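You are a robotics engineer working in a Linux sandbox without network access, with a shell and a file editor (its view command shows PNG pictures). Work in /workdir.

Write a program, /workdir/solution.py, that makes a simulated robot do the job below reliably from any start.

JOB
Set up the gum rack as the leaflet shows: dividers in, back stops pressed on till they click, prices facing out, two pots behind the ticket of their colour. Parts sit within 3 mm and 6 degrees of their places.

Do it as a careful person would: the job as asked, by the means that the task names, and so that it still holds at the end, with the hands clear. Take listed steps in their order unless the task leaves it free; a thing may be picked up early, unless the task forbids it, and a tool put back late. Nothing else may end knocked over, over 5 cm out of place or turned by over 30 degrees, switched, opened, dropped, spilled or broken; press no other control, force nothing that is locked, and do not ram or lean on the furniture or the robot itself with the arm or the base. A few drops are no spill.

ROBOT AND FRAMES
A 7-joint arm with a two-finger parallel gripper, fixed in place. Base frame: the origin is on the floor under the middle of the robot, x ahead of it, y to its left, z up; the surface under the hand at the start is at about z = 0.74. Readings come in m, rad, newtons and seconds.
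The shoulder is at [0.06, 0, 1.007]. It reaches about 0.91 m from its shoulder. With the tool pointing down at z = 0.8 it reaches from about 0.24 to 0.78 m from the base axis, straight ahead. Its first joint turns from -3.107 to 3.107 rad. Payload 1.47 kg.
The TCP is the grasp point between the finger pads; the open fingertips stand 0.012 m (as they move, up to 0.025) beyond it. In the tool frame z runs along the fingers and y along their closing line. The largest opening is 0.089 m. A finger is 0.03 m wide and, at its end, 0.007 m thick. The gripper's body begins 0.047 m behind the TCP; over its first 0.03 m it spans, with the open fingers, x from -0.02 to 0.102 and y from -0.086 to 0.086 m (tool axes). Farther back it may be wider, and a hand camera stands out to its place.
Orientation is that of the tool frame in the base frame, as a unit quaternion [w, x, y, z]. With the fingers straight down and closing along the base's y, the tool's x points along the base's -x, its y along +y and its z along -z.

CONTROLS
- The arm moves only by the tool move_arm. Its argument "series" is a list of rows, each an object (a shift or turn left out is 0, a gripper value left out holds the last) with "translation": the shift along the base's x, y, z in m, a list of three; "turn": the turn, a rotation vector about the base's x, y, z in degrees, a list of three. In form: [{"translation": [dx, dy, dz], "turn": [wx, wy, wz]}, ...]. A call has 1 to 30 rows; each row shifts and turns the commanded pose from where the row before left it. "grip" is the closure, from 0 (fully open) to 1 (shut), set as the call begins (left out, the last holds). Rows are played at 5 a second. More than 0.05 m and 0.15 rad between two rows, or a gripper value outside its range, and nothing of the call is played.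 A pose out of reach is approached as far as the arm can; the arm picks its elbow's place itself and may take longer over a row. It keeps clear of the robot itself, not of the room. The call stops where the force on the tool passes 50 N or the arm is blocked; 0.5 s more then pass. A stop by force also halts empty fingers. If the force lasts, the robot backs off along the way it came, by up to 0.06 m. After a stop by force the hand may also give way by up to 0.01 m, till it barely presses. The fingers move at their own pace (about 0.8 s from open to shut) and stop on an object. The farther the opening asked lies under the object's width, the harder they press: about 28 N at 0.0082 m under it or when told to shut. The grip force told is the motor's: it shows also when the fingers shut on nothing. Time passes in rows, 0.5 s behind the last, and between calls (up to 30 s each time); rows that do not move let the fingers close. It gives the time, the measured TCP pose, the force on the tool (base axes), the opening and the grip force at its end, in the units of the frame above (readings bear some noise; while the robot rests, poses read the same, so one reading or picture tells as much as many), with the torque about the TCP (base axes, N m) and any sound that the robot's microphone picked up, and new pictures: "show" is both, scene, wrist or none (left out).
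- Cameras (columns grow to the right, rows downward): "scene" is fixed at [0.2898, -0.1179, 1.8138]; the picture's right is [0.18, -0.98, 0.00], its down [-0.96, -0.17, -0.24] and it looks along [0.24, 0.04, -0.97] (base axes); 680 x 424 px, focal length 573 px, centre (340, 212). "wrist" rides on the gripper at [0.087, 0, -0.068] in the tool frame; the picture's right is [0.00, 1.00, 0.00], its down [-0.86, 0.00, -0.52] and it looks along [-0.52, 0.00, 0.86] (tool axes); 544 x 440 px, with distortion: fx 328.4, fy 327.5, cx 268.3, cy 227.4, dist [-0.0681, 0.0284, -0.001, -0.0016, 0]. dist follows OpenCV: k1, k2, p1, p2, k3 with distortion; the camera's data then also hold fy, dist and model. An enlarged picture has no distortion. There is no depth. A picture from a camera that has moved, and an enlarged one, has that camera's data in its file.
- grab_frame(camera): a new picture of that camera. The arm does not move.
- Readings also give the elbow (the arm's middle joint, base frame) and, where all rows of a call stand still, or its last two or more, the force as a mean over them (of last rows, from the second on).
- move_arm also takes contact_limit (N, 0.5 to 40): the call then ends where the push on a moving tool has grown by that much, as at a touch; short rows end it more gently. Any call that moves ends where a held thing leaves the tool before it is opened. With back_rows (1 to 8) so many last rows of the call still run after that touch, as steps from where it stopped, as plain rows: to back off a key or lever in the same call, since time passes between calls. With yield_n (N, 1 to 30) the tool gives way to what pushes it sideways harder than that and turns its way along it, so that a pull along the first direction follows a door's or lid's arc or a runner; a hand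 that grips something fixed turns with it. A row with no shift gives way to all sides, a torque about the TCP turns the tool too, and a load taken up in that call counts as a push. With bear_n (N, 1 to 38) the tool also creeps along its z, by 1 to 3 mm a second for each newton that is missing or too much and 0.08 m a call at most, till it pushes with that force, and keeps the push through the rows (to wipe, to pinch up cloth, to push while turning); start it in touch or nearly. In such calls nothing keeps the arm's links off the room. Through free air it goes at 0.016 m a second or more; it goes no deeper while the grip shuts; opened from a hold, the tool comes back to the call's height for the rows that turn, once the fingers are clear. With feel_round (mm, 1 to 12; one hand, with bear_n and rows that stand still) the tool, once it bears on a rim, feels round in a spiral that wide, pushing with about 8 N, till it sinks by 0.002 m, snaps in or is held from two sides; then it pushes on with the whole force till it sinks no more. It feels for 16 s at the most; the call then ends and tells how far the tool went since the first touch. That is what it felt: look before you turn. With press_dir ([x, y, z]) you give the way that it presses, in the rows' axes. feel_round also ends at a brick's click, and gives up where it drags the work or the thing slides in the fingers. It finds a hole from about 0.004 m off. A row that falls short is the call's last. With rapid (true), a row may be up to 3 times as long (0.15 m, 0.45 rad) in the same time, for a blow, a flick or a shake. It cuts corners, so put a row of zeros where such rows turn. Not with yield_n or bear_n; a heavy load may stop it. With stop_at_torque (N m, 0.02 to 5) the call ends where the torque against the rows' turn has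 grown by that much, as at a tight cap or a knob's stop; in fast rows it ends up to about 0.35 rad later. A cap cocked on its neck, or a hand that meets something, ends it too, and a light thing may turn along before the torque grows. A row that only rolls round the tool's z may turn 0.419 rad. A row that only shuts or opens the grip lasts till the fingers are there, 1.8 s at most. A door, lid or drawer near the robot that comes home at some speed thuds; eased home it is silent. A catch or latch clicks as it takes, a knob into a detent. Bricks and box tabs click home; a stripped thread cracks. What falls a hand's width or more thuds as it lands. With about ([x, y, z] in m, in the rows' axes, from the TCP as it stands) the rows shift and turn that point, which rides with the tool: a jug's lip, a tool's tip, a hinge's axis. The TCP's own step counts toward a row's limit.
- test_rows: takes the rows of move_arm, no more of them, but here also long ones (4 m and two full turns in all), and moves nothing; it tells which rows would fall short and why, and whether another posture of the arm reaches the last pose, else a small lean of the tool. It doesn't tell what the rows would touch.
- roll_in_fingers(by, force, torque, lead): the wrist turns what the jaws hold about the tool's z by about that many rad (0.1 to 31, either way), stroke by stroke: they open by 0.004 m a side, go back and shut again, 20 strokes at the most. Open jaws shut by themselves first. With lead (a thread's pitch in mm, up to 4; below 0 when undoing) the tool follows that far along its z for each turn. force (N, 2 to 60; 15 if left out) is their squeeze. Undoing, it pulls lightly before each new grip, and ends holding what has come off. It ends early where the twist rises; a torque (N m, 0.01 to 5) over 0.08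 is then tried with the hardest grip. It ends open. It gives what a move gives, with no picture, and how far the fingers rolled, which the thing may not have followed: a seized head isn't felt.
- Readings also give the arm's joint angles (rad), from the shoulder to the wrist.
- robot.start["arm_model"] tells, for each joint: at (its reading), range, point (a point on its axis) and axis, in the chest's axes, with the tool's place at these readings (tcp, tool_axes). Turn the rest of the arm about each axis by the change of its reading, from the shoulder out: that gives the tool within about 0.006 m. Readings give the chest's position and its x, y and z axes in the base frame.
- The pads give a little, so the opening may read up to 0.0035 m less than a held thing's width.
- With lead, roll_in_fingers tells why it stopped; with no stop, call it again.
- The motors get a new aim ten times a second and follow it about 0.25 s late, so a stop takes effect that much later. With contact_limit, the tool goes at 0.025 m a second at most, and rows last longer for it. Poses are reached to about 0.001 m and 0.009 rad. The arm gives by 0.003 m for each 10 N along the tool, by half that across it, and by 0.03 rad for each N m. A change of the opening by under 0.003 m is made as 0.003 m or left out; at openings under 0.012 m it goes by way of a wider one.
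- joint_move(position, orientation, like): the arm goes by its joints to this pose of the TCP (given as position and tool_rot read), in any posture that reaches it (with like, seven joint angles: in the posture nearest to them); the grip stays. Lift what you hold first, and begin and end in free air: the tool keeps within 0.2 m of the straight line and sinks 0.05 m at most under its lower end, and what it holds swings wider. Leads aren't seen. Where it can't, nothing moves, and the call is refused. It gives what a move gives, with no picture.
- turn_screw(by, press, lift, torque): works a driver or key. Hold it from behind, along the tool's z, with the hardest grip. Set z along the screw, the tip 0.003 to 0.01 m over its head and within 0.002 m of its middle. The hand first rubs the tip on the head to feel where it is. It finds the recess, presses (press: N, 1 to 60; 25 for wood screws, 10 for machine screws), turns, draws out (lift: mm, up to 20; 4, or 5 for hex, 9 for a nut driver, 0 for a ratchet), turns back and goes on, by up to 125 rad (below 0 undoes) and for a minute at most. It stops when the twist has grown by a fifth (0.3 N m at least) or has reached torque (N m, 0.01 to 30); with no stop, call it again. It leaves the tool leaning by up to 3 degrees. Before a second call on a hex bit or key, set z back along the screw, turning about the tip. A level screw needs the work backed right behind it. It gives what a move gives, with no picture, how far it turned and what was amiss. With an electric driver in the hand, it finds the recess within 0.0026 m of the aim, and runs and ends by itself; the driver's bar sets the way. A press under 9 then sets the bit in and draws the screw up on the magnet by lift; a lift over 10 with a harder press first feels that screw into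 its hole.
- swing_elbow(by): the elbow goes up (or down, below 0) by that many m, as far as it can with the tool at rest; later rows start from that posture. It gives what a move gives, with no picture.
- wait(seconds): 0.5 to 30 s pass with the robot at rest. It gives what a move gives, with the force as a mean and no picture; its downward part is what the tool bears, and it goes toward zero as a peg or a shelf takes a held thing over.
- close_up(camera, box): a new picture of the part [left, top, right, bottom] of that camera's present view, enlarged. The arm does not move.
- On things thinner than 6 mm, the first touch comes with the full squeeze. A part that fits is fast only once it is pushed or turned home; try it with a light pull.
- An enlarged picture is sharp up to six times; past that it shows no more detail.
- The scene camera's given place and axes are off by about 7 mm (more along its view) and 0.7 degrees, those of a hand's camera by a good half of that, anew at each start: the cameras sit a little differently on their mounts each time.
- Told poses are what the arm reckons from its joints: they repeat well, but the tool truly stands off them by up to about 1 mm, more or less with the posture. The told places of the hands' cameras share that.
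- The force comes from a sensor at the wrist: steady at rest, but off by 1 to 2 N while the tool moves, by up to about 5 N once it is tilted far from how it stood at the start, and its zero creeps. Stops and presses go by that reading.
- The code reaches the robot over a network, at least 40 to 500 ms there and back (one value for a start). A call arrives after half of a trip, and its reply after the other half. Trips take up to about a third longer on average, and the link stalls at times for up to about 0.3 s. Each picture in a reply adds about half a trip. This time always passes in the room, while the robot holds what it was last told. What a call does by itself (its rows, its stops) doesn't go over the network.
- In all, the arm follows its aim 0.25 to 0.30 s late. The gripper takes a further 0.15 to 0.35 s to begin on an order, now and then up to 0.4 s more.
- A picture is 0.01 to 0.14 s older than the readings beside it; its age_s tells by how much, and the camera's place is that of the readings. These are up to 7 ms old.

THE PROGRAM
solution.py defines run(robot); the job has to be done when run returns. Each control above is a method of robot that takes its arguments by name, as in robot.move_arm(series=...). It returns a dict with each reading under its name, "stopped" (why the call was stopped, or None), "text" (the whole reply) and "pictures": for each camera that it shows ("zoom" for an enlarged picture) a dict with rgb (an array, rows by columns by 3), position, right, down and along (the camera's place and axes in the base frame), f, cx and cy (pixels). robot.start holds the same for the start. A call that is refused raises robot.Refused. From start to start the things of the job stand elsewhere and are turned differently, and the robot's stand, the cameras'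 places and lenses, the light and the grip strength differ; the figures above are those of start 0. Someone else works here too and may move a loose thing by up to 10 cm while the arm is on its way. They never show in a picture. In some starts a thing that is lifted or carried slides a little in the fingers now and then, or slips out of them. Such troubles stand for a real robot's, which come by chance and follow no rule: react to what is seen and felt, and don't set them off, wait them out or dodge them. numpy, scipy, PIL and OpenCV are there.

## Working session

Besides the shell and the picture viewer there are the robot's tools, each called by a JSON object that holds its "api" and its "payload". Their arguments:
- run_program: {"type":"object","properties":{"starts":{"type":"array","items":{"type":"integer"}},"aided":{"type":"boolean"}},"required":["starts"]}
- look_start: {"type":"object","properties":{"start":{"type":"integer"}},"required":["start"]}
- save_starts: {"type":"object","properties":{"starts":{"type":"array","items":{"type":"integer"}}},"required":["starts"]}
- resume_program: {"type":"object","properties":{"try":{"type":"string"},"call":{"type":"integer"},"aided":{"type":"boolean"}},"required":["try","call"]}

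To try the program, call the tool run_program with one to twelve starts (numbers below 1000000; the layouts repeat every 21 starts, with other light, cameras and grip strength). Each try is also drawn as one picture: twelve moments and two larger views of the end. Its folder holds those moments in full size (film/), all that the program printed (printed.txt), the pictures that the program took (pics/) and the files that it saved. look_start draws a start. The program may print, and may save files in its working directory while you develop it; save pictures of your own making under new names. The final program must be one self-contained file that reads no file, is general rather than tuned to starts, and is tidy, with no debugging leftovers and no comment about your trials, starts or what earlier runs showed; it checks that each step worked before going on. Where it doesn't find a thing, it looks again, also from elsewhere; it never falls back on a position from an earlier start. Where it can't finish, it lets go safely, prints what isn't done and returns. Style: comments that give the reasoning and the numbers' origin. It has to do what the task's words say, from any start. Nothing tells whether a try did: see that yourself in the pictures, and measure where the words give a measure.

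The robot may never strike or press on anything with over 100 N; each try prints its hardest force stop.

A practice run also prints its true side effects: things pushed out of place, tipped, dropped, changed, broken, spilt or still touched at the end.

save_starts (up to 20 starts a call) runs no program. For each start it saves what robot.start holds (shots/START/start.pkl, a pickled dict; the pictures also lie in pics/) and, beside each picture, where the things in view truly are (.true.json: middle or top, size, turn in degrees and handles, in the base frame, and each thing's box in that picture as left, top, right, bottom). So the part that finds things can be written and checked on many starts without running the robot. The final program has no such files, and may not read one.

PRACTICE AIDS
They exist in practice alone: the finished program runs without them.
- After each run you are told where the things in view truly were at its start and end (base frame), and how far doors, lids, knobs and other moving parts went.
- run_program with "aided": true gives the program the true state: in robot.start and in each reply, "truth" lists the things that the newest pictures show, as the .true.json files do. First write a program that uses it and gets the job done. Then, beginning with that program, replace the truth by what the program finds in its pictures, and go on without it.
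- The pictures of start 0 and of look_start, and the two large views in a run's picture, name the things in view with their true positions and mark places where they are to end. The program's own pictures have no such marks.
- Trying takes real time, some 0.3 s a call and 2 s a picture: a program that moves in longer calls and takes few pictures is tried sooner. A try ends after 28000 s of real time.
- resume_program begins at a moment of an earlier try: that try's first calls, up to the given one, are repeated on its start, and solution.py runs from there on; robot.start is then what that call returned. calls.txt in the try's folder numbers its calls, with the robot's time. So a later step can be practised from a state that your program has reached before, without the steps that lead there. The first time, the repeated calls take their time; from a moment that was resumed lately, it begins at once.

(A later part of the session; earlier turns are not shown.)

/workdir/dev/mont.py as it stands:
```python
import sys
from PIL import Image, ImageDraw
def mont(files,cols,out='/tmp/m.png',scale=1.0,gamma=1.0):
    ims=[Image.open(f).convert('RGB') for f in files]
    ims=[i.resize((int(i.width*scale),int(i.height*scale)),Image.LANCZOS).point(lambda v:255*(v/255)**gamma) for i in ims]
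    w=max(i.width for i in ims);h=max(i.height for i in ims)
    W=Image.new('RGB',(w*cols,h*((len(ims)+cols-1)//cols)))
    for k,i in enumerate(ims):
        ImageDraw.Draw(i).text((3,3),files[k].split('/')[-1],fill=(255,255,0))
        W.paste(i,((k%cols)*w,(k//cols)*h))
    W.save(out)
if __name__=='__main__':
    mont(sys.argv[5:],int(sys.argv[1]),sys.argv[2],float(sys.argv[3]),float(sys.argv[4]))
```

{"api": "run_program", "payload": {"starts": [4,0,1,2,3,5], "aided": true}}

```text
start 4: the program crashed; ended at 263 s after 175 calls; force stops 0; side effects: lanes stop is still touched; picture: runs/009_start4/film.png
truly, at the start (base frame, m): lane deck middle [0.528, -0.065, 0.752], turned 98.0 degrees; lane divider middle [0.583, 0.202, 0.772], turned -86.0 degrees; lane divider middle [0.585, 0.169, 0.772], turned -86.0 degrees; lane divider middle [0.588, 0.135, 0.772], turned -86.0 degrees; lane divider middle [0.591, 0.101, 0.772], turned -86.0 degrees; mint price ticket middle [0.529, 0.291, 0.774], turned -101.0 degrees; mint gum pot middle [0.527, -0.533, 0.78], turned -81.0 degrees; mint gum pot middle [0.472, -0.242, 0.78], turned -2.0 degrees; peach price ticket middle [0.577, 0.281, 0.774], turned -101.0 degrees; peach gum pot middle [0.694, -0.234, 0.78], turned -4.0 degrees; peach gum pot middle [0.554, -0.457, 0.78], turned 5.0 degrees; blueberry price ticket middle [0.482, 0.3, 0.774], turned -101.0 degrees; blueberry gum pot middle [0.613, -0.38, 0.78], turned 75.0 degrees; blueberry gum pot middle [0.529, -0.348, 0.78], turned 20.0 degrees; back stop middle [0.388, 0.36, 0.771], turned -110.0 degrees; back stop middle [0.65, 0.406, 0.771], turned -76.0 degrees
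truly, at the end (base frame, m): lane deck middle [0.53, -0.065, 0.752], turned 98.0 degrees; lane divider middle [0.515, 0.027, 0.773], turned -82.0 degrees; lane divider middle [0.524, -0.036, 0.773], turned -82.0 degrees; lane divider middle [0.532, -0.096, 0.773], turned -82.0 degrees; lane divider middle [0.541, -0.157, 0.773], turned -82.0 degrees; mint price ticket middle [0.529, 0.291, 0.774], turned -101.0 degrees; mint gum pot middle [0.527, -0.533, 0.78], turned -81.0 degrees; mint gum pot middle [0.472, -0.242, 0.78], turned -2.0 degrees; peach price ticket middle [0.577, 0.281, 0.774], turned -101.0 degrees; peach gum pot middle [0.694, -0.234, 0.78], turned -4.0 degrees; peach gum pot middle [0.554, -0.457, 0.78], turned 5.0 degrees; blueberry price ticket middle [0.482, 0.3, 0.774], turned -101.0 degrees; blueberry gum pot middle [0.613, -0.38, 0.78], turned 75.0 degrees; blueberry gum pot middle [0.529, -0.348, 0.78], turned 20.0 degrees; back stop middle [0.486, -0.134, 0.782], turned 98.0 degrees; back stop middle [0.495, 0.299, 1.014], turned -56.0 degrees
Traceback (most recent call last):
  File "solution.py", line 1309, in run
    Job(robot).run()
    ~~~~~~~~~~~~~~^^
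  File "solution.py", line 1261, in run
    self.bring_near(kind)
    ~~~~~~~~~~~~~~~^^^^^^
  File "solution.py", line 1290, in bring_near
    spot = self.free_spot(start[:2, 3], 0.05)
  File "solution.py", line 1274, in free_spot
    plan = Plan(arm.look(), arm.level, cell=4 * MM)
  File "solution.py", line 419, in __init__
    self.labels = view.labels_at(np.stack([xs, ys, np.full_like(xs, level)], axis=-1))
                  ~~~~~~~~~~~~~~^^^^^^^^^^^^^^^^^^^^^^^^^^^^^^^^^^^^^^^^^^^^^^^^^^^^^^
  File "solution.py", line 285, in labels_at
    corners = self.pixels(apply(to_camera @ self.tool, piece.corners))
                          ~~~~~^^^^^^^^^^^^^^^^^^^^^^^^^^^^^^^^^^^^^^
  File "solution.py", line 54, in apply
    return np.asarray(points) @ frame[:3, :3].T + frame[:3, 3]
           ~~~~~~~~~~~~~~~~~~~^~~~~~~~~~~~~~~~~
ValueError: matmul: Input operand 0 does not have enough dimensions (has 0, gufunc core with signature (n?,k),(k,m?)->(n?,m?) requires 1)

start 0: the program crashed; ended at 331 s after 210 calls; force stops 0; side effects: lanes stop is still touched; picture: runs/009_start0/film.png
truly, at the start (base frame, m): lane deck middle [0.49, -0.055, 0.752], turned -19.0 degrees; lane divider middle [0.587, 0.215, 0.772], turned -92.0 degrees; lane divider middle [0.586, 0.181, 0.772], turned -92.0 degrees; lane divider middle [0.585, 0.147, 0.772], turned -92.0 degrees; lane divider middle [0.584, 0.113, 0.772], turned -92.0 degrees; mint price ticket middle [0.606, 0.306, 0.774], turned -89.0 degrees; mint gum pot middle [0.728, -0.412, 0.78], turned -10.0 degrees; mint gum pot middle [0.51, -0.244, 0.78], turned -36.0 degrees; peach price ticket middle [0.654, 0.307, 0.774], turned -89.0 degrees; peach gum pot middle [0.626, -0.261, 0.78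], turned 33.0 degrees; peach gum pot middle [0.439, -0.328, 0.78], turned -16.0 degrees; blueberry price ticket middle [0.558, 0.304, 0.774], turned -89.0 degrees; blueberry gum pot middle [0.555, -0.418, 0.78], turned 72.0 degrees; blueberry gum pot middle [0.521, -0.328, 0.78], turned 21.0 degrees; back stop middle [0.393, 0.305, 0.771], turned -84.0 degrees; back stop middle [0.758, 0.281, 0.771], turned -111.0 degrees
truly, at the end (base frame, m): lane deck middle [0.492, -0.056, 0.752], turned -20.0 degrees; lane divider middle [0.581, -0.084, 0.773], turned -20.0 degrees; lane divider middle [0.522, -0.064, 0.773], turned -20.0 degrees; lane divider middle [0.464, -0.043, 0.773], turned -20.0 degrees; lane divider middle [0.406, -0.022, 0.773], turned -19.0 degrees; mint price ticket middle [0.606, 0.306, 0.774], turned -89.0 degrees; mint gum pot middle [0.728, -0.412, 0.78], turned -10.0 degrees; mint gum pot middle [0.51, -0.244, 0.78], turned -36.0 degrees; peach price ticket middle [0.654, 0.307, 0.774], turned -89.0 degrees; peach gum pot middle [0.626, -0.261, 0.78], turned 33.0 degrees; peach gum pot middle [0.439, -0.328, 0.78], turned -16.0 degrees; blueberry price ticket middle [0.558, 0.304, 0.774], turned -89.0 degrees; blueberry gum pot middle [0.555, -0.418, 0.78], turned 72.0 degrees; blueberry gum pot middle [0.521, -0.328, 0.78], turned 21.0 degrees; back stop middle [0.452, 0.015, 0.782], turned -19.0 degrees; back stop middle [0.532, 0.17, 1.011], turned -158.0 degrees
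Traceback (most recent call last):
  File "solution.py", line 1309, in run
    Job(robot).run()
    ~~~~~~~~~~~~~~^^
  File "solution.py", line 1261, in run
    self.bring_near(kind)
    ~~~~~~~~~~~~~~~^^^^^^
  File "solution.py", line 1290, in bring_near
    spot = self.free_spot(start[:2, 3], 0.05)
  File "solution.py", line 1274, in free_spot
    plan = Plan(arm.look(), arm.level, cell=4 * MM)
  File "solution.py", line 419, in __init__
    self.labels = view.labels_at(np.stack([xs, ys, np.full_like(xs, level)], axis=-1))
                  ~~~~~~~~~~~~~~^^^^^^^^^^^^^^^^^^^^^^^^^^^^^^^^^^^^^^^^^^^^^^^^^^^^^^
  File "solution.py", line 285, in labels_at
    corners = self.pixels(apply(to_camera @ self.tool, piece.corners))
                          ~~~~~^^^^^^^^^^^^^^^^^^^^^^^^^^^^^^^^^^^^^^
  File "solution.py", line 54, in apply
    return np.asarray(points) @ frame[:3, :3].T + frame[:3, 3]
           ~~~~~~~~~~~~~~~~~~~^~~~~~~~~~~~~~~~~
ValueError: matmul: Input operand 0 does not have enough dimensions (has 0, gufunc core with signature (n?,k),(k,m?)->(n?,m?) requires 1)

start 1: the program ran to its end; ended at 76 s after 29 calls; force stops 0; side effects: none; picture: runs/009_start1/film.png
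truly, at the start (base frame, m): lane deck middle [0.462, -0.078, 0.752], turned -18.0 degrees; lane divider middle [0.553, 0.2, 0.772], turned -77.0 degrees; lane divider middle [0.561, 0.167, 0.772], turned -77.0 degrees; lane divider middle [0.568, 0.134, 0.772], turned -77.0 degrees; lane divider middle [0.576, 0.101, 0.772], turned -77.0 degrees; mint price ticket middle [0.567, 0.296, 0.774], turned -86.0 degrees; mint gum pot middle [0.719, -0.38, 0.78], turned 14.0 degrees; mint gum pot middle [0.64, -0.215, 0.78], turned -16.0 degrees; peach price ticket middle [0.615, 0.3, 0.774], turned -86.0 degrees; peach gum pot middle [0.621, -0.296, 0.78], turned 25.0 degrees; peach gum pot middle [0.579, -0.462, 0.78], turned 1.0 degrees; blueberry price ticket middle [0.519, 0.293, 0.774], turned -86.0 degrees; blueberry gum pot middle [0.605, -0.38, 0.78], turned 50.0 degrees; blueberry gum pot middle [0.434, -0.326, 0.78], turned 4.0 degrees; back stop middle [0.38, 0.246, 0.771], turned -77.0 degrees; back stop middle [0.762, 0.392, 0.771], turned -78.0 degrees
truly, at the end (base frame, m): lane deck middle [0.462, -0.078, 0.752], turned -18.0 degrees; lane divider middle [0.553, 0.2, 0.772], turned -77.0 degrees; lane divider middle [0.561, 0.167, 0.772], turned -77.0 degrees; lane divider middle [0.568, 0.134, 0.772], turned -77.0 degrees; lane divider middle [0.576, 0.101, 0.772], turned -77.0 degrees; mint price ticket middle [0.567, 0.296, 0.774], turned -86.0 degrees; mint gum pot middle [0.719, -0.38, 0.78], turned 14.0 degrees; mint gum pot middle [0.64, -0.215, 0.78], turned -16.0 degrees; peach price ticket middle [0.615, 0.3, 0.774], turned -86.0 degrees; peach gum pot middle [0.621, -0.296, 0.78], turned 25.0 degrees; peach gum pot middle [0.579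, -0.462, 0.78], turned 1.0 degrees; blueberry price ticket middle [0.519, 0.293, 0.774], turned -86.0 degrees; blueberry gum pot middle [0.605, -0.38, 0.78], turned 50.0 degrees; blueberry gum pot middle [0.434, -0.326, 0.78], turned 4.0 degrees; back stop middle [0.38, 0.246, 0.771], turned -77.0 degrees; back stop middle [0.762, 0.392, 0.771], turned -78.0 degrees
Not done: no deck is to be seen

start 2: the program ran to its end; ended at 814 s after 388 calls; force stops 0; side effects: lanes blueberry is still touched; picture: runs/009_start2/film.png
truly, at the start (base frame, m): lane deck middle [0.259, -0.311, 0.752], turned -137.0 degrees; lane divider middle [0.631, -0.306, 0.772], turned -160.0 degrees; lane divider middle [0.599, -0.318, 0.772], turned -160.0 degrees; lane divider middle [0.567, -0.33, 0.772], turned -160.0 degrees; lane divider middle [0.535, -0.341, 0.772], turned -160.0 degrees; mint price ticket middle [0.61, -0.116, 0.774], turned -129.0 degrees; mint gum pot middle [0.173, -0.771, 0.78], turned -28.0 degrees; mint gum pot middle [0.308, -0.528, 0.78], turned -82.0 degrees; peach price ticket middle [0.647, -0.146, 0.774], turned -129.0 degrees; peach gum pot middle [0.362, -0.615, 0.78], turned -16.0 degrees; peach gum pot middle [0.054, -0.547, 0.78], turned -49.0 degrees; blueberry price ticket middle [0.572, -0.086, 0.774], turned -129.0 degrees; blueberry gum pot middle [0.223, -0.656, 0.78], turned 16.0 degrees; blueberry gum pot middle [0.146, -0.475, 0.78], turned 8.0 degrees; back stop middle [0.675, -0.016, 0.771], turned -129.0 degrees; back stop middle [0.786, -0.212, 0.771], turned -163.0 degrees
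truly, at the end (base frame, m): lane deck middle [0.258, -0.315, 0.752], turned -137.0 degrees; lane divider middle [0.192, -0.382, 0.773], turned -137.0 degrees; lane divider middle [0.238, -0.338, 0.773], turned -137.0 degrees; lane divider middle [0.284, -0.295, 0.773], turned -137.0 degrees; lane divider middle [0.329, -0.254, 0.773], turned -137.0 degrees; mint price ticket middle [0.245, -0.21, 0.775], turned 43.0 degrees; mint gum pot middle [0.274, -0.241, 0.791], turned -146.0 degrees; mint gum pot middle [0.309, -0.278, 0.791], turned -73.0 degrees; peach price ticket middle [0.199, -0.251, 0.775], turned -137.0 degrees; peach gum pot middle [0.226, -0.281, 0.792], turned -2.0 degrees; peach gum pot middle [0.263, -0.319, 0.792], turned -4.0 degrees; blueberry price ticket middle [0.153, -0.293, 0.775], turned -137.0 degrees; blueberry gum pot middle [0.182, -0.324, 0.886], turned 43.0 degrees; blueberry gum pot middle [0.217, -0.362, 0.792], turned 36.0 degrees; back stop middle [0.34, -0.311, 0.782], turned -138.0 degrees; back stop middle [0.786, -0.212, 0.771], turned -163.0 degrees
Not done: deck lost

start 3: the program crashed; ended at 228 s after 136 calls; force stops 0; side effects: lanes stop is still touched; picture: runs/009_start3/film.png
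truly, at the start (base frame, m): lane deck middle [0.536, 0.022, 0.752], turned 171.0 degrees; lane divider middle [0.611, 0.273, 0.772], turned -87.0 degrees; lane divider middle [0.613, 0.239, 0.772], turned -87.0 degrees; lane divider middle [0.615, 0.205, 0.772], turned -87.0 degrees; lane divider middle [0.616, 0.171, 0.772], turned -87.0 degrees; mint price ticket middle [0.637, 0.374, 0.774], turned -94.0 degrees; mint gum pot middle [0.641, -0.403, 0.78], turned -22.0 degrees; mint gum pot middle [0.482, -0.14, 0.78], turned -34.0 degrees; peach price ticket middle [0.685, 0.371, 0.774], turned -94.0 degrees; peach gum pot middle [0.682, -0.184, 0.78], turned 2.0 degrees; peach gum pot middle [0.411, -0.269, 0.78], turned -33.0 degrees; blueberry price ticket middle [0.589, 0.377, 0.774], turned -94.0 degrees; blueberry gum pot middle [0.674, -0.305, 0.78], turned 53.0 degrees; blueberry gum pot middle [0.576, -0.224, 0.78], turned 32.0 degrees; back stop middle [0.496, 0.528, 0.771], turned -98.0 degrees; back stop middle [0.705, 0.492, 0.771], turned -103.0 degrees
truly, at the end (base frame, m): lane deck middle [0.536, 0.022, 0.752], turned 171.0 degrees; lane divider middle [0.445, 0.034, 0.773], turned 171.0 degrees; lane divider middle [0.506, 0.024, 0.773], turned 171.0 degrees; lane divider middle [0.567, 0.016, 0.773], turned 171.0 degrees; lane divider middle [0.628, 0.006, 0.773], turned 171.0 degrees; mint price ticket middle [0.637, 0.374, 0.774], turned -94.0 degrees; mint gum pot middle [0.641, -0.403, 0.78], turned -22.0 degrees; mint gum pot middle [0.482, -0.14, 0.78], turned -34.0 degrees; peach price ticket middle [0.685, 0.371, 0.774], turned -94.0 degrees; peach gum pot middle [0.682, -0.184, 0.78], turned 2.0 degrees; peach gum pot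 middle [0.411, -0.269, 0.78], turned -33.0 degrees; blueberry price ticket middle [0.589, 0.377, 0.774], turned -94.0 degrees; blueberry gum pot middle [0.674, -0.305, 0.78], turned 53.0 degrees; blueberry gum pot middle [0.576, -0.224, 0.78], turned 32.0 degrees; back stop middle [0.397, 0.38, 1.004], turned -130.0 degrees; back stop middle [0.705, 0.492, 0.771], turned -103.0 degrees
Traceback (most recent call last):
  File "solution.py", line 1309, in run
    Job(robot).run()
    ~~~~~~~~~~~~~~^^
  File "solution.py", line 1261, in run
    self.bring_near(kind)
    ~~~~~~~~~~~~~~~^^^^^^
  File "solution.py", line 1290, in bring_near
    spot = self.free_spot(start[:2, 3], 0.05)
  File "solution.py", line 1274, in free_spot
    plan = Plan(arm.look(), arm.level, cell=4 * MM)
  File "solution.py", line 419, in __init__
    self.labels = view.labels_at(np.stack([xs, ys, np.full_like(xs, level)], axis=-1))
                  ~~~~~~~~~~~~~~^^^^^^^^^^^^^^^^^^^^^^^^^^^^^^^^^^^^^^^^^^^^^^^^^^^^^^
  File "solution.py", line 285, in labels_at
    corners = self.pixels(apply(to_camera @ self.tool, piece.corners))
                          ~~~~~^^^^^^^^^^^^^^^^^^^^^^^^^^^^^^^^^^^^^^
  File "solution.py", line 54, in apply
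    return np.asarray(points) @ frame[:3, :3].T + frame[:3, 3]
           ~~~~~~~~~~~~~~~~~~~^~~~~~~~~~~~~~~~~
ValueError: matmul: Input operand 0 does not have enough dimensions (has 0, gufunc core with signature (n?,k),(k,m?)->(n?,m?) requires 1)

start 5: the program ran to its end; ended at 675 s after 384 calls; force stops 0; side effects: none; picture: runs/009_start5/film.png
truly, at the start (base frame, m): lane deck middle [0.532, -0.104, 0.752], turned -1.0 degrees; lane divider middle [0.641, 0.166, 0.772], turned -89.0 degrees; lane divider middle [0.642, 0.132, 0.772], turned -89.0 degrees; lane divider middle [0.642, 0.098, 0.772], turned -89.0 degrees; lane divider middle [0.642, 0.064, 0.772], turned -89.0 degrees; mint price ticket middle [0.503, 0.283, 0.774], turned -87.0 degrees; mint gum pot middle [0.665, -0.468, 0.78], turned -8.0 degrees; mint gum pot middle [0.45, -0.265, 0.78], turned -14.0 degrees; peach price ticket middle [0.551, 0.285, 0.774], turned -87.0 degrees; peach gum pot middle [0.699, -0.199, 0.78], turned 25.0 degrees; peach gum pot middle [0.408, -0.449, 0.78], turned -158.0 degrees; blueberry price ticket middle [0.456, 0.28, 0.774], turned -87.0 degrees; blueberry gum pot middle [0.615, -0.36, 0.78], turned 51.0 degrees; blueberry gum pot middle [0.558, -0.273, 0.78], turned -129.0 degrees; back stop middle [0.466, 0.389, 0.771], turned -63.0 degrees; back stop middle [0.744, 0.258, 0.771], turned -125.0 degrees
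truly, at the end (base frame, m): lane deck middle [0.533, -0.104, 0.752], turned -1.0 degrees; lane divider middle [0.626, -0.104, 0.773], turned -1.0 degrees; lane divider middle [0.564, -0.103, 0.773], turned -1.0 degrees; lane divider middle [0.502, -0.101, 0.773], turned -1.0 degrees; lane divider middle [0.44, -0.1, 0.773], turned -1.0 degrees; mint price ticket middle [0.468, -0.191, 0.775], turned 179.0 degrees; mint gum pot middle [0.471, -0.148, 0.792], turned -54.0 degrees; mint gum pot middle [0.471, -0.098, 0.792], turned 105.0 degrees; peach price ticket middle [0.53, -0.192, 0.775], turned -1.0 degrees; peach gum pot middle [0.532, -0.15, 0.792], turned 132.0 degrees; peach gum pot middle [0.534, -0.099, 0.792], turned -26.0 degrees; blueberry price ticket middle [0.592, -0.193, 0.775], turned -1.0 degrees; blueberry gum pot middle [0.593, -0.152, 0.792], turned 171.0 degrees; blueberry gum pot middle [0.595, -0.1, 0.792], turned -10.0 degrees; back stop middle [0.472, -0.05, 0.782], turned 0.0 degrees; back stop middle [0.744, 0.258, 0.771], turned -125.0 degrees
```

```bash
cd /workdir/runs/009_start5; grep -v "cand\|   fit\|      t \|  line" log.txt | cut -c1-330 | awk '/take back stop/{f=1} f' | head -75
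```

```text
take back stop <464.3 389.8 740.8|-0.0 0.0 -63.0> grip <0.0 -18.0 61.8|180.0 0.0 0.0> joints [0.78 0.46 0.00 1.93 0.00 0.75 1.88]
  hover <464.6 390.3 740.6|0.0 0.0 -62.5> 1.00
    truth-est [1.75 0.63 -0.64] -63.00 -62.50 0
  at grasp [-0.54 0.26 -0.10 -1.34 5.49 -4.61] [0.56 0.47 0.23 1.93 -0.16 0.76 1.97]
  gripped 4.80 [0.20 -0.40 0.10]
  lifted 4.80 [-0.20 -0.40 0.00] None
  loose [-0.15 0.00 0.24 0.00 -7.17 -0.00] 0.98
    truth-est [0.91 -0.71 -0.85] -1.00 -0.90 0
  held [0.18 0.21 0.23 1.65 -6.20 -1.91] 0.97
    truth-est [0.92 -0.72 -0.81] -1.00 -0.90 0
  deck <531.8 -102.5 741.8|-0.0 -0.0 -0.4> 0.97
  loose [0.39 0.00 1.15 0.00 -7.66 -0.00] 0.74
    truth-est [0.88 -1.21 -1.77] 0.00 -0.00 0
  held [0.47 0.19 0.78 2.14 -5.61 -4.21] 0.74
    truth-est [1.14 -1.26 -1.38] 0.00 -0.10 0
  deck <531.5 -102.1 741.5|0.0 0.0 -0.3> 0.81
  entered 5.61 [0.00 -0.30 0.10] None
  down 2.21 [-0.30 -0.40 0.40] stopped in row 6: the force on the tool changed by as much as was asked; the commanded pose now lies on the row's line, as far along as the tool got [0.53 -0.30 2.21 -0.18 -0.45 5.59]
  pressed -0.29 [-14.60 1.40 37.90] time: 243.4
position: [0.4727, -0.0672, 0.8126]
tool_rot: [0.001, 1.0, 0.002, 0.002]
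contact_force: [-14.6, 1.4, 37.9]
mean force: [-12.55, 0.81, 31.89]
ft_torque: [0.16, 0.26, 0.05]
gripper_width: 0.0048
grip_force: 26.1
joint angles: [0.042, 0.099, -0.201, 2.428, 0.033, 0.613, -0.19]
elbow: [0.141, -0.0071, 1.2929]
joints allow a turn about the tool's z of: [3.316, -2.967]
chest position: [-0.0009, 0.0002, 1.007]
chest axes: [[1.0, 0.0, 0.0009], [0.0, 1.0, -0.0001], [-0.0009, 0.0001, 1.0]]
heard: snap
  deck <534.3 -102.8 741.7|-0.0 0.0 -0.6> 0.96
INSPECT back stop [-0.24 -0.13 1.73 2.88 -0.63 -6.94] 0.83
    truth-seat [0.07 -0.07 1.00] 0.00 -1.00 0
take back stop <609.5 397.8 741.5|0.0 -0.0 -179.1> grip <3.6 -18.0 61.3|-0.0 -165.0 -0.0> joints [0.69 0.78 0.00 1.45 -0.25 0.72 0.85]
  hover <607.3 400.0 741.6|-0.0 -0.0 177.5> 0.44
    truth-est [-142.91 135.82 -1.57] -125.00 177.50 0
TROUBLE the back stop is not where it was
take back stop <609.3 397.4 741.6|0.0 -0.1 -178.6> grip <3.6 -18.0 61.3|-0.0 -165.0 -0.0> joints [0.69 0.78 0.00 1.45 -0.25 0.71 0.83]
  hover <606.9 398.6 741.7|-0.0 0.1 179.5> 0.29
    truth-est [-138.39 139.38 -1.94] -125.00 179.50 0
TROUBLE the back stop is not where it was
take back stop <610.2 398.0 741.6|0.0 -0.1 -178.6> grip <3.6 -18.0 61.3|-0.0 -165.0 -0.0> joints [0.69 0.79 0.00 1.45 -0.25 0.72 0.83]
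  hover <607.8 400.0 741.6|0.0 0.0 177.0> 0.34
    truth-est [-143.32 134.82 -1.63] -125.00 177.00 0
TROUBLE the back stop is not where it was
take back stop <609.9 397.7 741.5|0.0 -0.0 -178.1> grip <3.6 -18.0 61.3|-0.0 -165.0 -0.0> joints [0.69 0.78 0.00 1.45 -0.24 0.71 0.82]
  hover <607.9 396.9 741.5|-0.0 -0.1 -176.5> 0.37
    truth-est [-127.49 146.90 -1.63] -125.00 -176.50 0
TROUBLE the back stop is not where it was
take back stop <609.9 397.4 741.6|0.0 -0.1 -178.0> grip <3.6 -18.0 61.3|-0.0 -165.0 -0.0> joints [0.69 0.78 0.00 1.45 -0.24 0.71 0.82]
  hover <607.5 396.8 741.6|-0.0 -0.1 -177.6> 0.32
    truth-est [-130.50 144.54 -1.67] -125.00 -177.60 0
TROUBLE the back stop is not where it was
take back stop <609.7 397.6 741.6|0.0 -0.1 -178.4> grip <3.6 -18.0 61.3|-0.0 -165.0 -0.0> joints [0.69 0.78 0.00 1.45 -0.25 0.72 0.83]
  hover <607.6 398.9 741.6|-0.0 0.1 175.2> 0.39
    truth-est [-147.68 129.11 -1.69] -125.00 175.20 0
TROUBLE the back stop is not where it was
  slot mint ticket <451.3 282.0 750.9|2.2 2.3 92.8> 1.00 0.00
  slot mint ticket <499.4 284.6 750.9|2.3 2.4 92.8> 0.96 1.00
  plain 0.15 -0.35
take mint ticket <499.4 284.6 750.9|2.3 2.4 92.8> grip <0.0 0.0 49.7|180.0 0.0 0.0> joints [0.56 0.44 0.00 1.96 0.04 0.79 -1.08]
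  hover <501.6 283.5 750.8|0.8 0.8 92.5> 1.00
    truth-est [-0.53 -1.00 -0.80] -87.00 92.50 0
  at grasp [0.00 0.29 -0.19 1.44 -1.38 -5.12] [0.30 0.43 0.29 2.01 -0.18 0.73 -0.93]
  gripped 4.00 [-0.10 -0.40 0.30]
  lifted 4.00 [0.00 -0.60 0.20] None
  loose [-0.06 0.00 -1.65 0.00 37.23 0.00] 0.92
    truth-est [0.53 -0.30 1.34] 179.00 -0.70 0
  held [-0.01 0.13 -0.01 1.19 0.18 2.83] 0.90
    truth-est [0.54 -0.29 1.35] 179.00 -0.60 0
  deck <533.6 -102.7 741.4|0.0 -0.0 -0.5> 0.95
  loose [1.81 0.00 4.66 0.00 -18.39 -0.00] 0.99
    truth-est [-0.95 -1.65 -4.21] 179.00 -0.80 2
```

View /workdir/runs/009_start5/film.png

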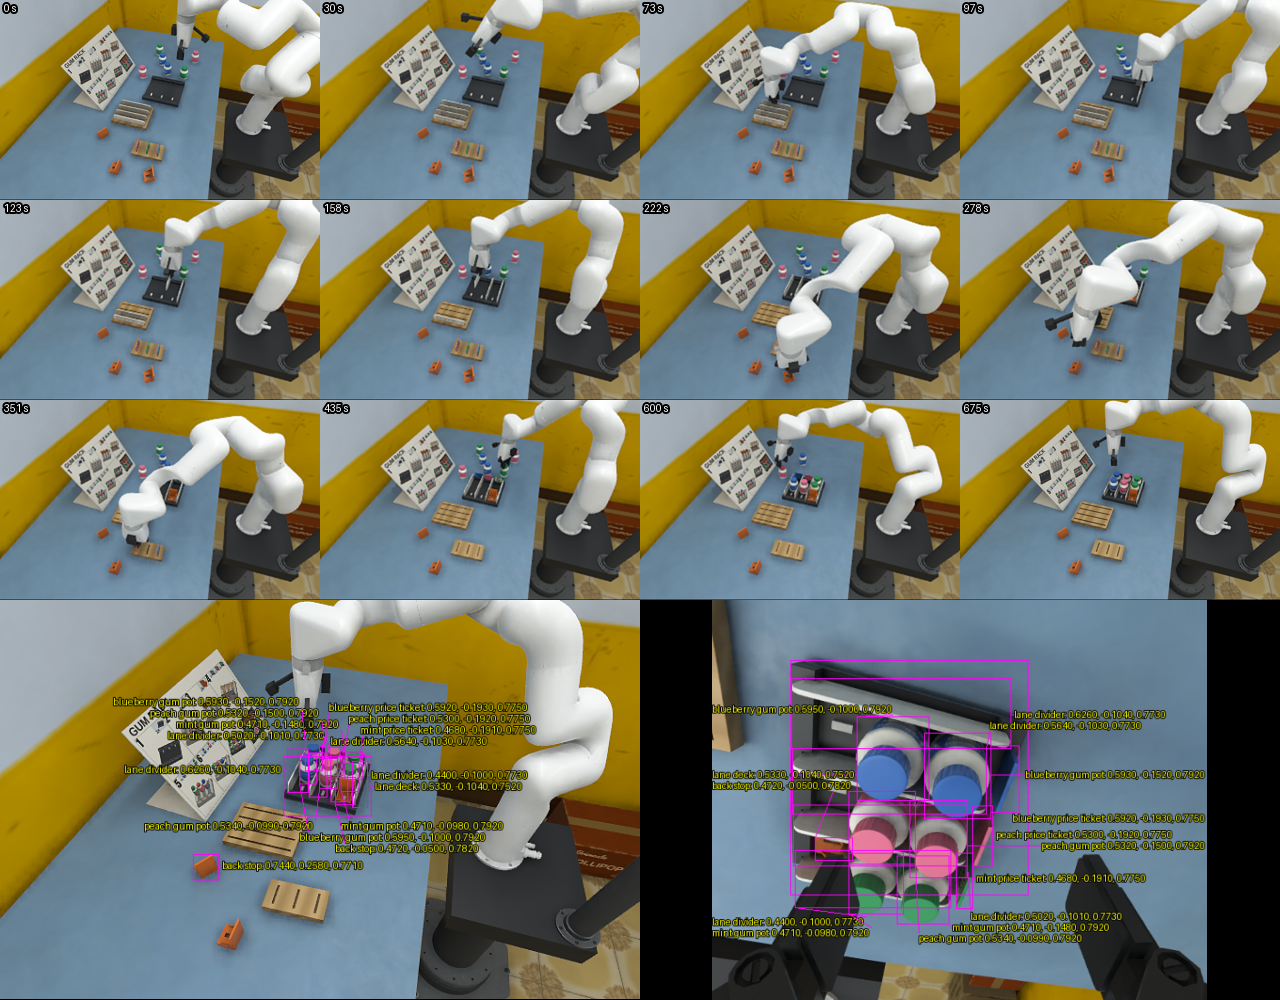

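```bash
cd /workdir/runs; grep "cand deck\|survey deck" 009_start1/log.txt | cut -c1-200; for s in 0 2 3 4 5; do grep "calibrated" 009_start$s/log.txt; grep "plain\|heard" 009_start$s/log.txt | cut -c1-150 | grep -v "      t"; done; ls 009_start1/pics | grep png; cd 009_start1/pics; python3 /workdir/dev/mont.py 3 /workdir/pics/a.png 1 1 $(ls *wrist.png | sed -n 2,4p)
```

```text
  cand deck <464.6 -75.9 737.5|0.1 -0.2 -18.1> 0.83 0.88
  cand deck <472.9 -71.9 740.0|-0.0 0.0 -108.0> 0.41 0.30
survey deck 1.71 <464.6 -75.9 737.5|0.1 -0.2 -18.1>
  cand deck <465.5 -80.1 739.4|0.0 -0.0 -107.9> 0.74 0.25
  cand deck <129.3 -21.0 740.1|-0.1 0.1 90.9> 0.38 0.31
  cand deck <464.9 -74.5 739.9|0.0 -0.0 -17.8> 0.46 0.40
  cand deck <464.5 -76.7 737.6|0.0 -0.1 -17.9> 0.84 0.92
survey deck 1.76 <464.5 -76.7 737.6|0.0 -0.1 -17.9>
  cand deck <465.1 -80.6 739.4|0.0 -0.0 -108.1> 0.74 0.25
  cand deck <128.7 -20.5 740.2|-0.1 0.1 90.7> 0.38 0.30
  cand deck <465.4 -75.5 739.9|0.0 -0.0 -17.9> 0.46 0.41
  cand deck <465.1 -75.8 737.7|0.1 -0.1 -18.0> 0.83 0.83
  cand deck <107.8 315.5 740.1|-0.0 -0.0 179.8> 0.48 0.20
  cand deck <93.8 -312.8 740.0|0.0 -0.0 1.3> 0.42 0.22
survey deck 1.66 <465.1 -75.8 737.7|0.1 -0.1 -18.0>
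  cand deck <468.9 -76.9 740.3|-0.1 0.0 -107.9> 0.74 0.20
calibrated [0.04 -0.66 6.27 -1.86 -4.35 -4.74] 0.99 [1.00 0.87 0.85 0.77] <489.4 -55.3 739.4|-0.1 -0.1 -19.1>
heard: snap
heard: snap
calibrated [2.01 -2.23 -1.92 2.53 8.27 -2.50] 1.00 [1.00 0.96 0.97 0.94] <259.6 -311.6 740.2|0.1 0.0 -137.2>
heard: snap
  plain 0.05 -0.34
  plain 1.00 -0.24
  plain 1.00 -0.44
calibrated [4.07 -0.16 4.28 4.83 0.33 -5.92] 0.99 [1.00 0.99 0.94 0.97] <536.3 22.2 739.6|0.1 0.0 171.3>
calibrated [-3.48 0.38 -0.47 -2.24 10.70 -3.75] 1.00 [1.00 0.97 0.98 0.98] <528.5 -64.3 740.1|0.0 -0.1 97.6>
heard: snap
calibrated [-1.88 2.84 -9.74 -0.73 -1.07 -2.70] 0.95 [0.77 0.96 0.95 0.93] <531.9 -102.4 741.5|-0.0 -0.0 -0.4>
heard: snap
  plain 0.15 -0.35
  plain 0.98 -0.22
  plain 1.00 -0.48
000_scene.png
000_wrist.png
004_wrist.png
007_wrist.png
009_wrist.png
012_wrist.png
015_wrist.png
017_wrist.png
020_wrist.png
024_wrist.png
026_wrist.png
029_wrist.png
031_wrist.png
034_wrist.png
038_wrist.png
041_wrist.png
```

View /workdir/pics/a.png

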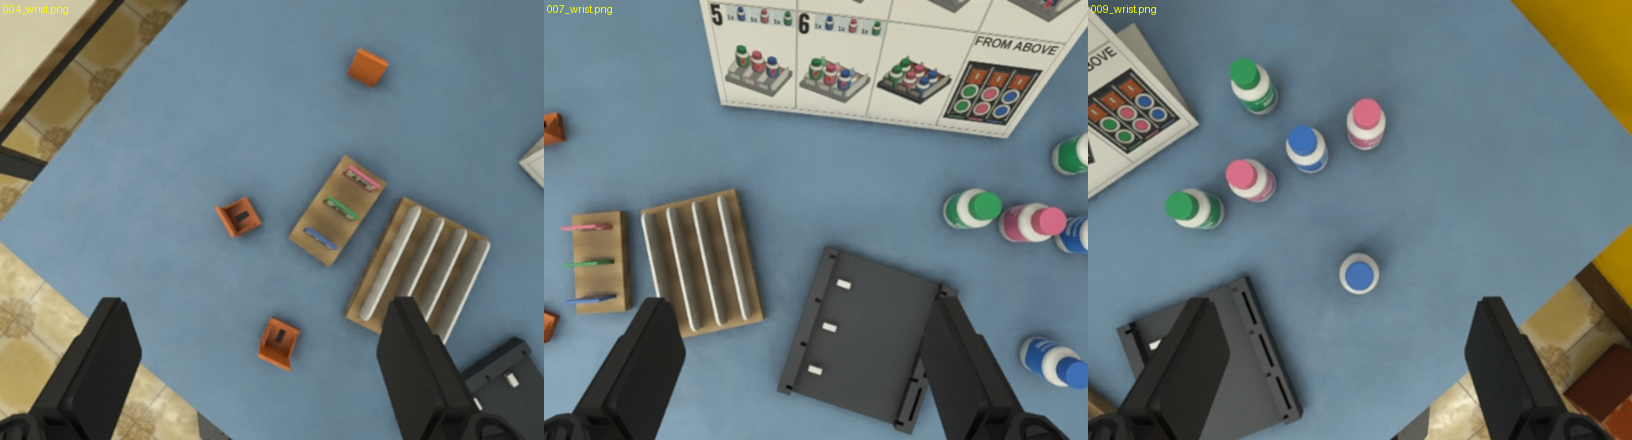

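```bash
cd /workdir/runs/009_start5; ls pics | grep png | head -14 | tr '\n' ' '; grep -n -B3 "plain 0.15" log.txt | cut -c1-100; cd pics; z=$(ls *zoom.png | sed -n 4p); python3 /workdir/dev/mont.py 3 /workdir/pics/a.png 1 1 $z ../$(grep -B2 "plain 0.15" ../log.txt | grep fit | awk '{printf "fit%03d.jpg",$2}') ../../009_start0/pics/$(ls ../../009_start0/pics | grep zoom.png | sed -n 2p)
```

```text
000_scene.png 000_wrist.png 004_wrist.png 006_wrist.png 009_wrist.png 012_wrist.png 014_wrist.png 017_wrist.png 019_wrist.png 023_wrist.png 025_zoom.png 028_zoom.png 031_zoom.png 034_zoom.png 531-  slot mint ticket <451.3 282.0 750.9|2.2 2.3 92.8> 1.00 0.00
532-   fit 157 [0.18 -0.95 -0.00 52.00 -0.00 0.96] sd [0.22 0.77 0.01 16.66 0.01 8.13] agree 0.96 [7
533-  slot mint ticket <499.4 284.6 750.9|2.3 2.4 92.8> 0.96 1.00
534:  plain 0.15 -0.35
```

View /workdir/pics/a.png

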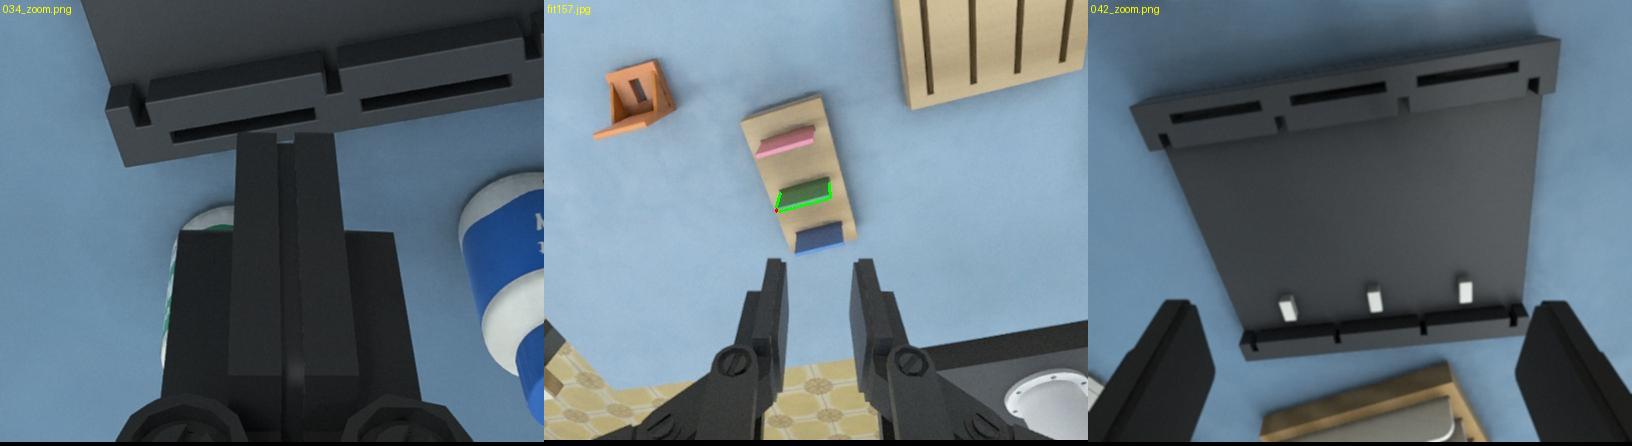

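```bash
cd /workdir/runs; for s in 2 5; do grep "^take\|  down\|INSPECT\|truth-seat\|TROUBLE\|  felt\|  deck" 009_start$s/log.txt | sed 's/stopped in row.*got//' | awk '/^take/{printf "\n%s %s:",$2,$3} /^  down/{printf " down %s",$2} /  felt/{printf " FELT %s",$2} /^  deck/{printf " d%s",$NF} /INSPECT/{sub(/INSPECT [a-z ]*/,""); printf " I%s",$0} /truth-seat/{printf " T %s %s %s",$2,$3,$4} /TROUBLE/{printf " %s",$0}'; done | cut -c1-200 | grep -v "not where"; cd 009_start2; python3 /workdir/dev/mont.py 3 /workdir/pics/a.png 1 1 $(ls fit*.jpg | tail -1) $(ls pics/*zoom.png | tail -1) $(ls fit*.jpg | tail -4 | head -1)
```

```text
divider <536.4: d0.98 d0.85 down 5.89 d1.00 I[0.54 0.16 0.42 -9.74 4.36 1.20] 1.00 T [1.31 0.53 1.00]
divider <568.6: d0.95 d0.89 down 5.51 d0.99 I[-0.38 -0.16 0.66 4.11 2.67 1.23] 1.00 T [-0.03 -0.49 1.00]
divider <598.9: d0.94 d0.88 down 5.50 d0.97 I[-0.05 0.07 0.52 -9.27 2.81 -0.33] 1.00 T [0.68 0.69 1.00]
divider <632.9: d0.92 d0.73 down 5.62 d0.93 I[-0.26 -0.52 -0.28 62.52 7.01 2.50] 1.00 T [0.08 -1.01 1.00]
back stop: d0.97 d0.90 down 2.55 d0.95 I[0.40 0.02 0.46 7.03 -11.42 -3.89] 0.91 T [-0.28 0.38 1.00]
mint ticket: d0.95 d0.85 down 15.73 FELT 2.91 d1.00 I[-0.24 -0.05 -1.19 20.93 5.41 4.26] 0.97 T [0.73 0.03 1.00]
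peach ticket: d0.94 d0.92 down 14.77 FELT 2.67 d1.00 I[0.12 0.16 0.61 -6.89 1.58 -1.97] 0.96 T [0.92 0.50 1.00]
blueberry ticket: d0.85 d0.93 down 16.29 FELT 4.17 d0.93 I[-0.20 -0.17 -1.58 29.12 -4.78 0.68] 0.95 T [-0.21 -0.20 1.00]
mint pot: d0.93 d0.92 down 2.88 d0.85 I[-1.85 0.52 0.11 0.98 -2.02 -0.00] 0.88 T [-1.10 0.43 1.80]
peach pot: d0.89 d0.87 down 3.31 d0.90 I[-0.74 0.62 0.22 -2.13 -4.49 -0.00] 0.85 T [0.34 0.93 1.80]
blueberry pot: d0.76 d0.90 down 1.74 d0.90 I[0.10 -0.83 0.20 -3.10 -2.76 -0.00] 0.91 T [0.41 -0.04 1.80]
mint pot: TROUBLE the fingers met something on the way to the mint pot
mint pot: d0.87 d0.82 down 0.53 d0.78 I[1.28 0.02 0.14 2.21 -2.86 -0.00] 0.78 T [2.59 0.17 0.80]
peach pot: d0.99 d0.95 down 4.14 d0.92 I[-2.24 -0.70 0.24 -2.67 -2.31 0.00] 0.84 T [-0.89 -0.22 1.80]
blueberry pot: d0.52 TROUBLE deck lost
divider <641.6: d0.99 d0.93 down 4.91 d1.00 I[-0.57 -0.06 0.55 1.29 4.89 0.04] 1.00 T [-1.12 0.04 1.00]
divider <641.0: d0.98 d0.95 down 4.76 d0.99 I[-0.25 -0.17 0.69 1.63 6.23 0.58] 1.00 T [-0.04 0.05 1.00]
divider <640.9: d0.98 d0.92 down 5.65 d0.96 I[-0.40 -0.14 0.76 4.31 4.77 2.88] 1.00 T [0.04 0.04 1.00]
divider <639.6: d0.95 d0.84 down 5.84 d0.92 I[-0.08 -0.33 1.07 10.50 7.12 1.56] 1.00 T [1.12 0.05 1.00]
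back stop: d0.97 d0.81 down 2.21 d0.96 I[-0.24 -0.13 1.73 2.88 -0.63 -6.94] 0.83 T [0.07 -0.07 1.00]
mint ticket: d0.95 d0.88 down 3.43 d0.91 I[-0.45 -0.20 0.06 8.15 -17.01 -3.85] 0.93 T [-0.47 -0.60 1.00]
peach ticket: d0.89 d0.75 down 4.86 d0.91 I[-0.04 0.20 0.07 3.98 -12.54 -5.84] 1.00 T [-0.48 0.48 1.00]
blueberry ticket: d0.74 d0.85 down 4.03 d0.91 I[-0.02 0.11 -1.67 6.54 -9.64 -4.42] 0.69 T [-1.46 -0.46 1.00]
mint pot: d0.98 d0.93 down 3.46 d0.93 I[-1.10 -0.18 0.11 -2.09 2.26 0.00] 0.94 T [-1.08 0.10 1.80]
peach pot: d0.96 d0.89 down 3.71 d0.88 I[-0.93 -0.66 0.20 -1.46 2.08 -0.00] 0.92 T [-0.98 -0.91 1.80]
blueberry pot: d0.80 d0.88 down 2.18 d0.79 I[-0.83 0.15 0.13 -2.19 -0.15 0.00] 0.91 T [-0.92 0.08 1.80]
mint pot: d0.98 d0.90 down 0.34 d0.95 I[0.48 -0.94 0.16 1.70 2.60 0.00] 0.74 T [0.72 -0.78 1.80]
peach pot: d0.93 d0.93 down 4.11 d0.92 I[-0.56 0.47 0.23 -2.28 4.42 -0.00] 0.86 T [-0.21 0.20 1.80]
blueberry pot: d0.81 d0.89 down 4.55 d0.77 I[-0.79 0.92 0.22 -3.02 -0.56 0.00] 0.89 T [-1.15 1.17 1.80]
```

View /workdir/pics/a.png

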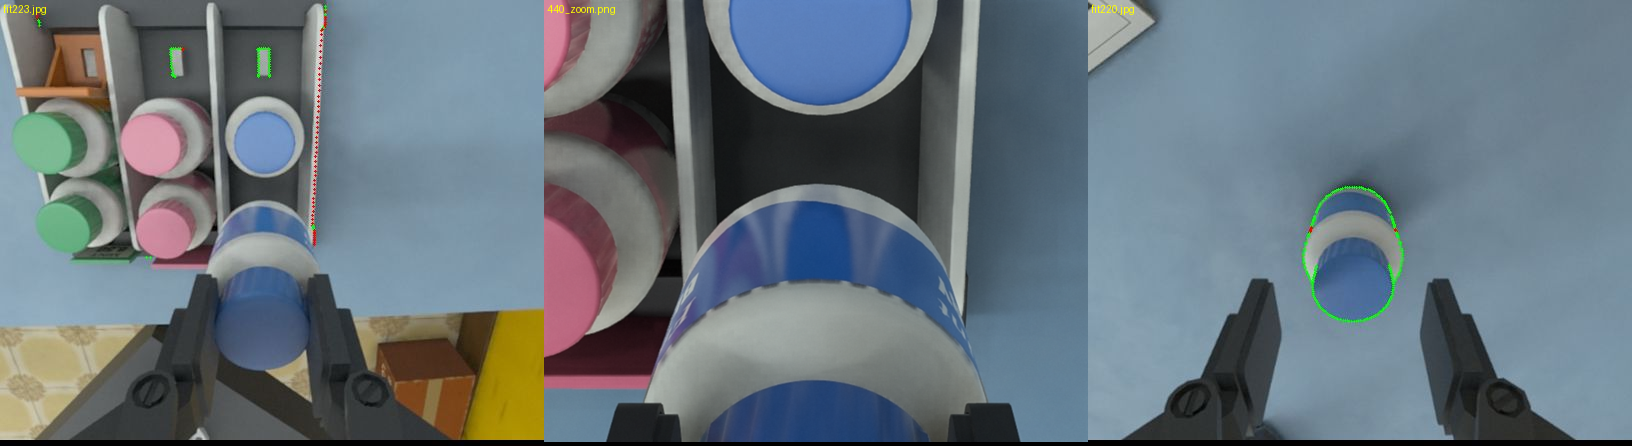

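```bash
cd /workdir/runs; grep -v "cand\|   fit\|      t " 009_start2/log.txt | sed 's/stopped in row.*got//' | cut -c1-150 | awk '/^take mint pot/{n++} n==2||n==3' | head -42; grep -h -A1 "  loose" 009_start[0345]/log.txt | grep -v "^--" | paste - - | awk '{print $2,$4,$6,"|",$10,$11,$12}' | head -24
```

```text
take mint pot <173.4 -771.7 739.9|-0.0 0.0 75.0> grip <8.7 0.0 85.8|169.1 -0.0 -61.6> joints [-1.40 0.90 0.00 1.35 -0.86 0.36 -1.98]
  hover <172.8 -772.1 739.7|-0.0 -0.0 75.0> 0.80
    truth-est [1.10 0.09 0.13] -28.00 75.00 0
TROUBLE the fingers met something on the way to the mint pot
take mint pot <173.2 -772.3 739.8|-0.0 0.0 75.0> grip <8.7 0.0 85.8|169.1 -0.0 -61.6> joints [-1.41 0.90 0.00 1.35 -0.85 0.36 -1.98]
  hover <173.1 -772.2 739.9|-0.0 0.0 75.0> 0.81
    truth-est [1.12 0.39 -0.11] -28.00 75.00 0
  at grasp [-0.27 0.70 -4.36 -14.61 9.19 2.75] [-1.65 0.94 0.38 1.30 -1.18 0.54 -1.88]
  gripped 33.70 [-1.30 -0.50 9.90]
  lifted 33.70 [-1.10 0.00 -0.60] None
  loose [-4.58 0.00 -1.64 0.00 -55.58 0.00] 0.73
    truth-est [2.51 -0.63 1.05] -149.00 -47.20 0
  held [-0.00 0.09 -0.01 0.18 -0.68 0.00] 0.74
    truth-est [2.54 -0.63 1.06] -149.00 -47.20 0
  deck <260.3 -315.2 740.2|0.0 -0.0 -136.9> 0.87
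  loose [0.56 0.00 1.37 0.00 -15.08 0.00] 0.61
    truth-est [1.57 -0.49 0.57] -149.00 -46.50 3
  held [0.00 0.15 -0.02 0.32 -2.40 0.00] 0.61
    truth-est [2.76 -0.61 1.99] -149.00 -46.50 3
  deck <260.6 -315.5 740.2|0.0 -0.0 -136.2> 0.82
  line 0.81 0.18 [-1.00 0.00 0.00 0.00 0.00 0.00]
  line 0.42 0.26 [0.00 -1.00 0.00 1.00 0.00 1.00]
  entered 59.93 [-2.00 -1.10 -1.80] None
  down 0.53 [-2.10 -1.10 -0.70]  [-0.44 -0.43 0.53 -5.51 1.30 -6.21]
  deck <259.8 -316.0 739.8|0.0 -0.0 -137.1> 0.78
INSPECT mint pot [1.28 0.02 0.14 2.21 -2.86 -0.00] 0.78
    truth-seat [2.59 0.17 0.80] -146.00 -47.00 0
take peach pot <362.7 -616.2 739.7|0.0 -0.0 -60.0> grip <-3.5 0.0 88.5|178.5 0.0 23.5> joints [-1.12 0.70 0.00 1.54 0.03 0.64 -0.09]
  hover <362.2 -616.0 739.7|-0.0 -0.0 -60.0> 0.96
    truth-est [-0.94 0.36 0.12] -16.00 -60.00 0
  at grasp [0.01 -0.87 -0.49 -2.09 1.00 -1.90] [-1.33 0.71 0.26 1.54 -0.23 0.66 0.06]
  gripped 33.70 [0.20 0.30 0.30]
  lifted 33.70 [0.10 0.50 -0.50] None
  loose [1.75 -0.00 2.23 -0.00 22.67 0.00] 0.88
    truth-est [-1.17 0.45 -2.17] -3.00 -47.20 0
  held [0.00 -0.22 0.01 -0.68 -0.00 0.00] 0.89
    truth-est [-1.18 0.45 -2.18] -3.00 -47.20 0
  deck <258.9 -316.0 740.0|-0.0 0.0 -137.0> 0.99
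  loose [0.05 -0.00 0.04 -0.00 0.52 0.00] 0.91
    truth-est [-1.62 0.35 -2.47] -3.00 -46.80 1
  held [0.02 -0.16 0.02 -0.05 0.00 0.00] 0.92
    truth-est [-1.61 0.34 -2.46] -3.00 -46.80 1
[-0.14 4.46 -9.92 | [0.25 -0.19 -3.69]
[0.03 -0.08 -4.02 | [0.14 -0.08 -4.51]
[-0.12 4.38 -4.90 | [0.34 -0.28 -3.28]
[0.06 0.28 0.12 | [-0.34 -1.02 -4.65]
[-0.26 4.60 -9.97 | [0.15 -1.32 -3.83]
[0.01 0.01 -1.86 | [-0.32 -0.78 -4.15]
[0.01 4.38 -6.86 | [0.69 -0.79 -3.77]
[0.02 0.25 -0.22 | [-0.24 -0.64 -3.70]
[-0.90 -0.12 -11.96 | [1.13 -0.20 1.51]
[-0.05 1.14 -7.50 | [0.61 -0.03 0.72]
[-0.57 0.24 -9.34 | [-61.95 0.96 -92.65]
[0.10 1.22 -6.79 | [-62.44 0.27 -10.19]
[0.06 2.63 -2.89 | [0.28 0.14 -2.10]
[-0.01 0.13 -1.35 | [-0.09 0.10 -1.73]
[0.45 2.68 -4.97 | [-0.62 0.38 -1.34]
[-0.00 0.29 -0.16 | [-0.06 0.08 -1.53]
[0.24 2.70 -2.98 | [0.31 -0.00 -1.59]
[0.01 0.19 1.41 | [0.18 0.69 -1.38]
[0.35 2.51 -6.83 | [-0.07 0.38 -2.21]
[0.01 0.19 0.16 | [0.31 0.34 -2.39]
[0.10 3.42 -3.79 | [0.49 -0.01 -3.12]
[0.03 0.46 1.24 | [-0.87 -0.71 -3.28]
[0.18 3.88 -3.24 | [-0.47 0.18 -3.23]
[0.03 0.55 1.47 | [-0.24 -0.58 -3.38]
```

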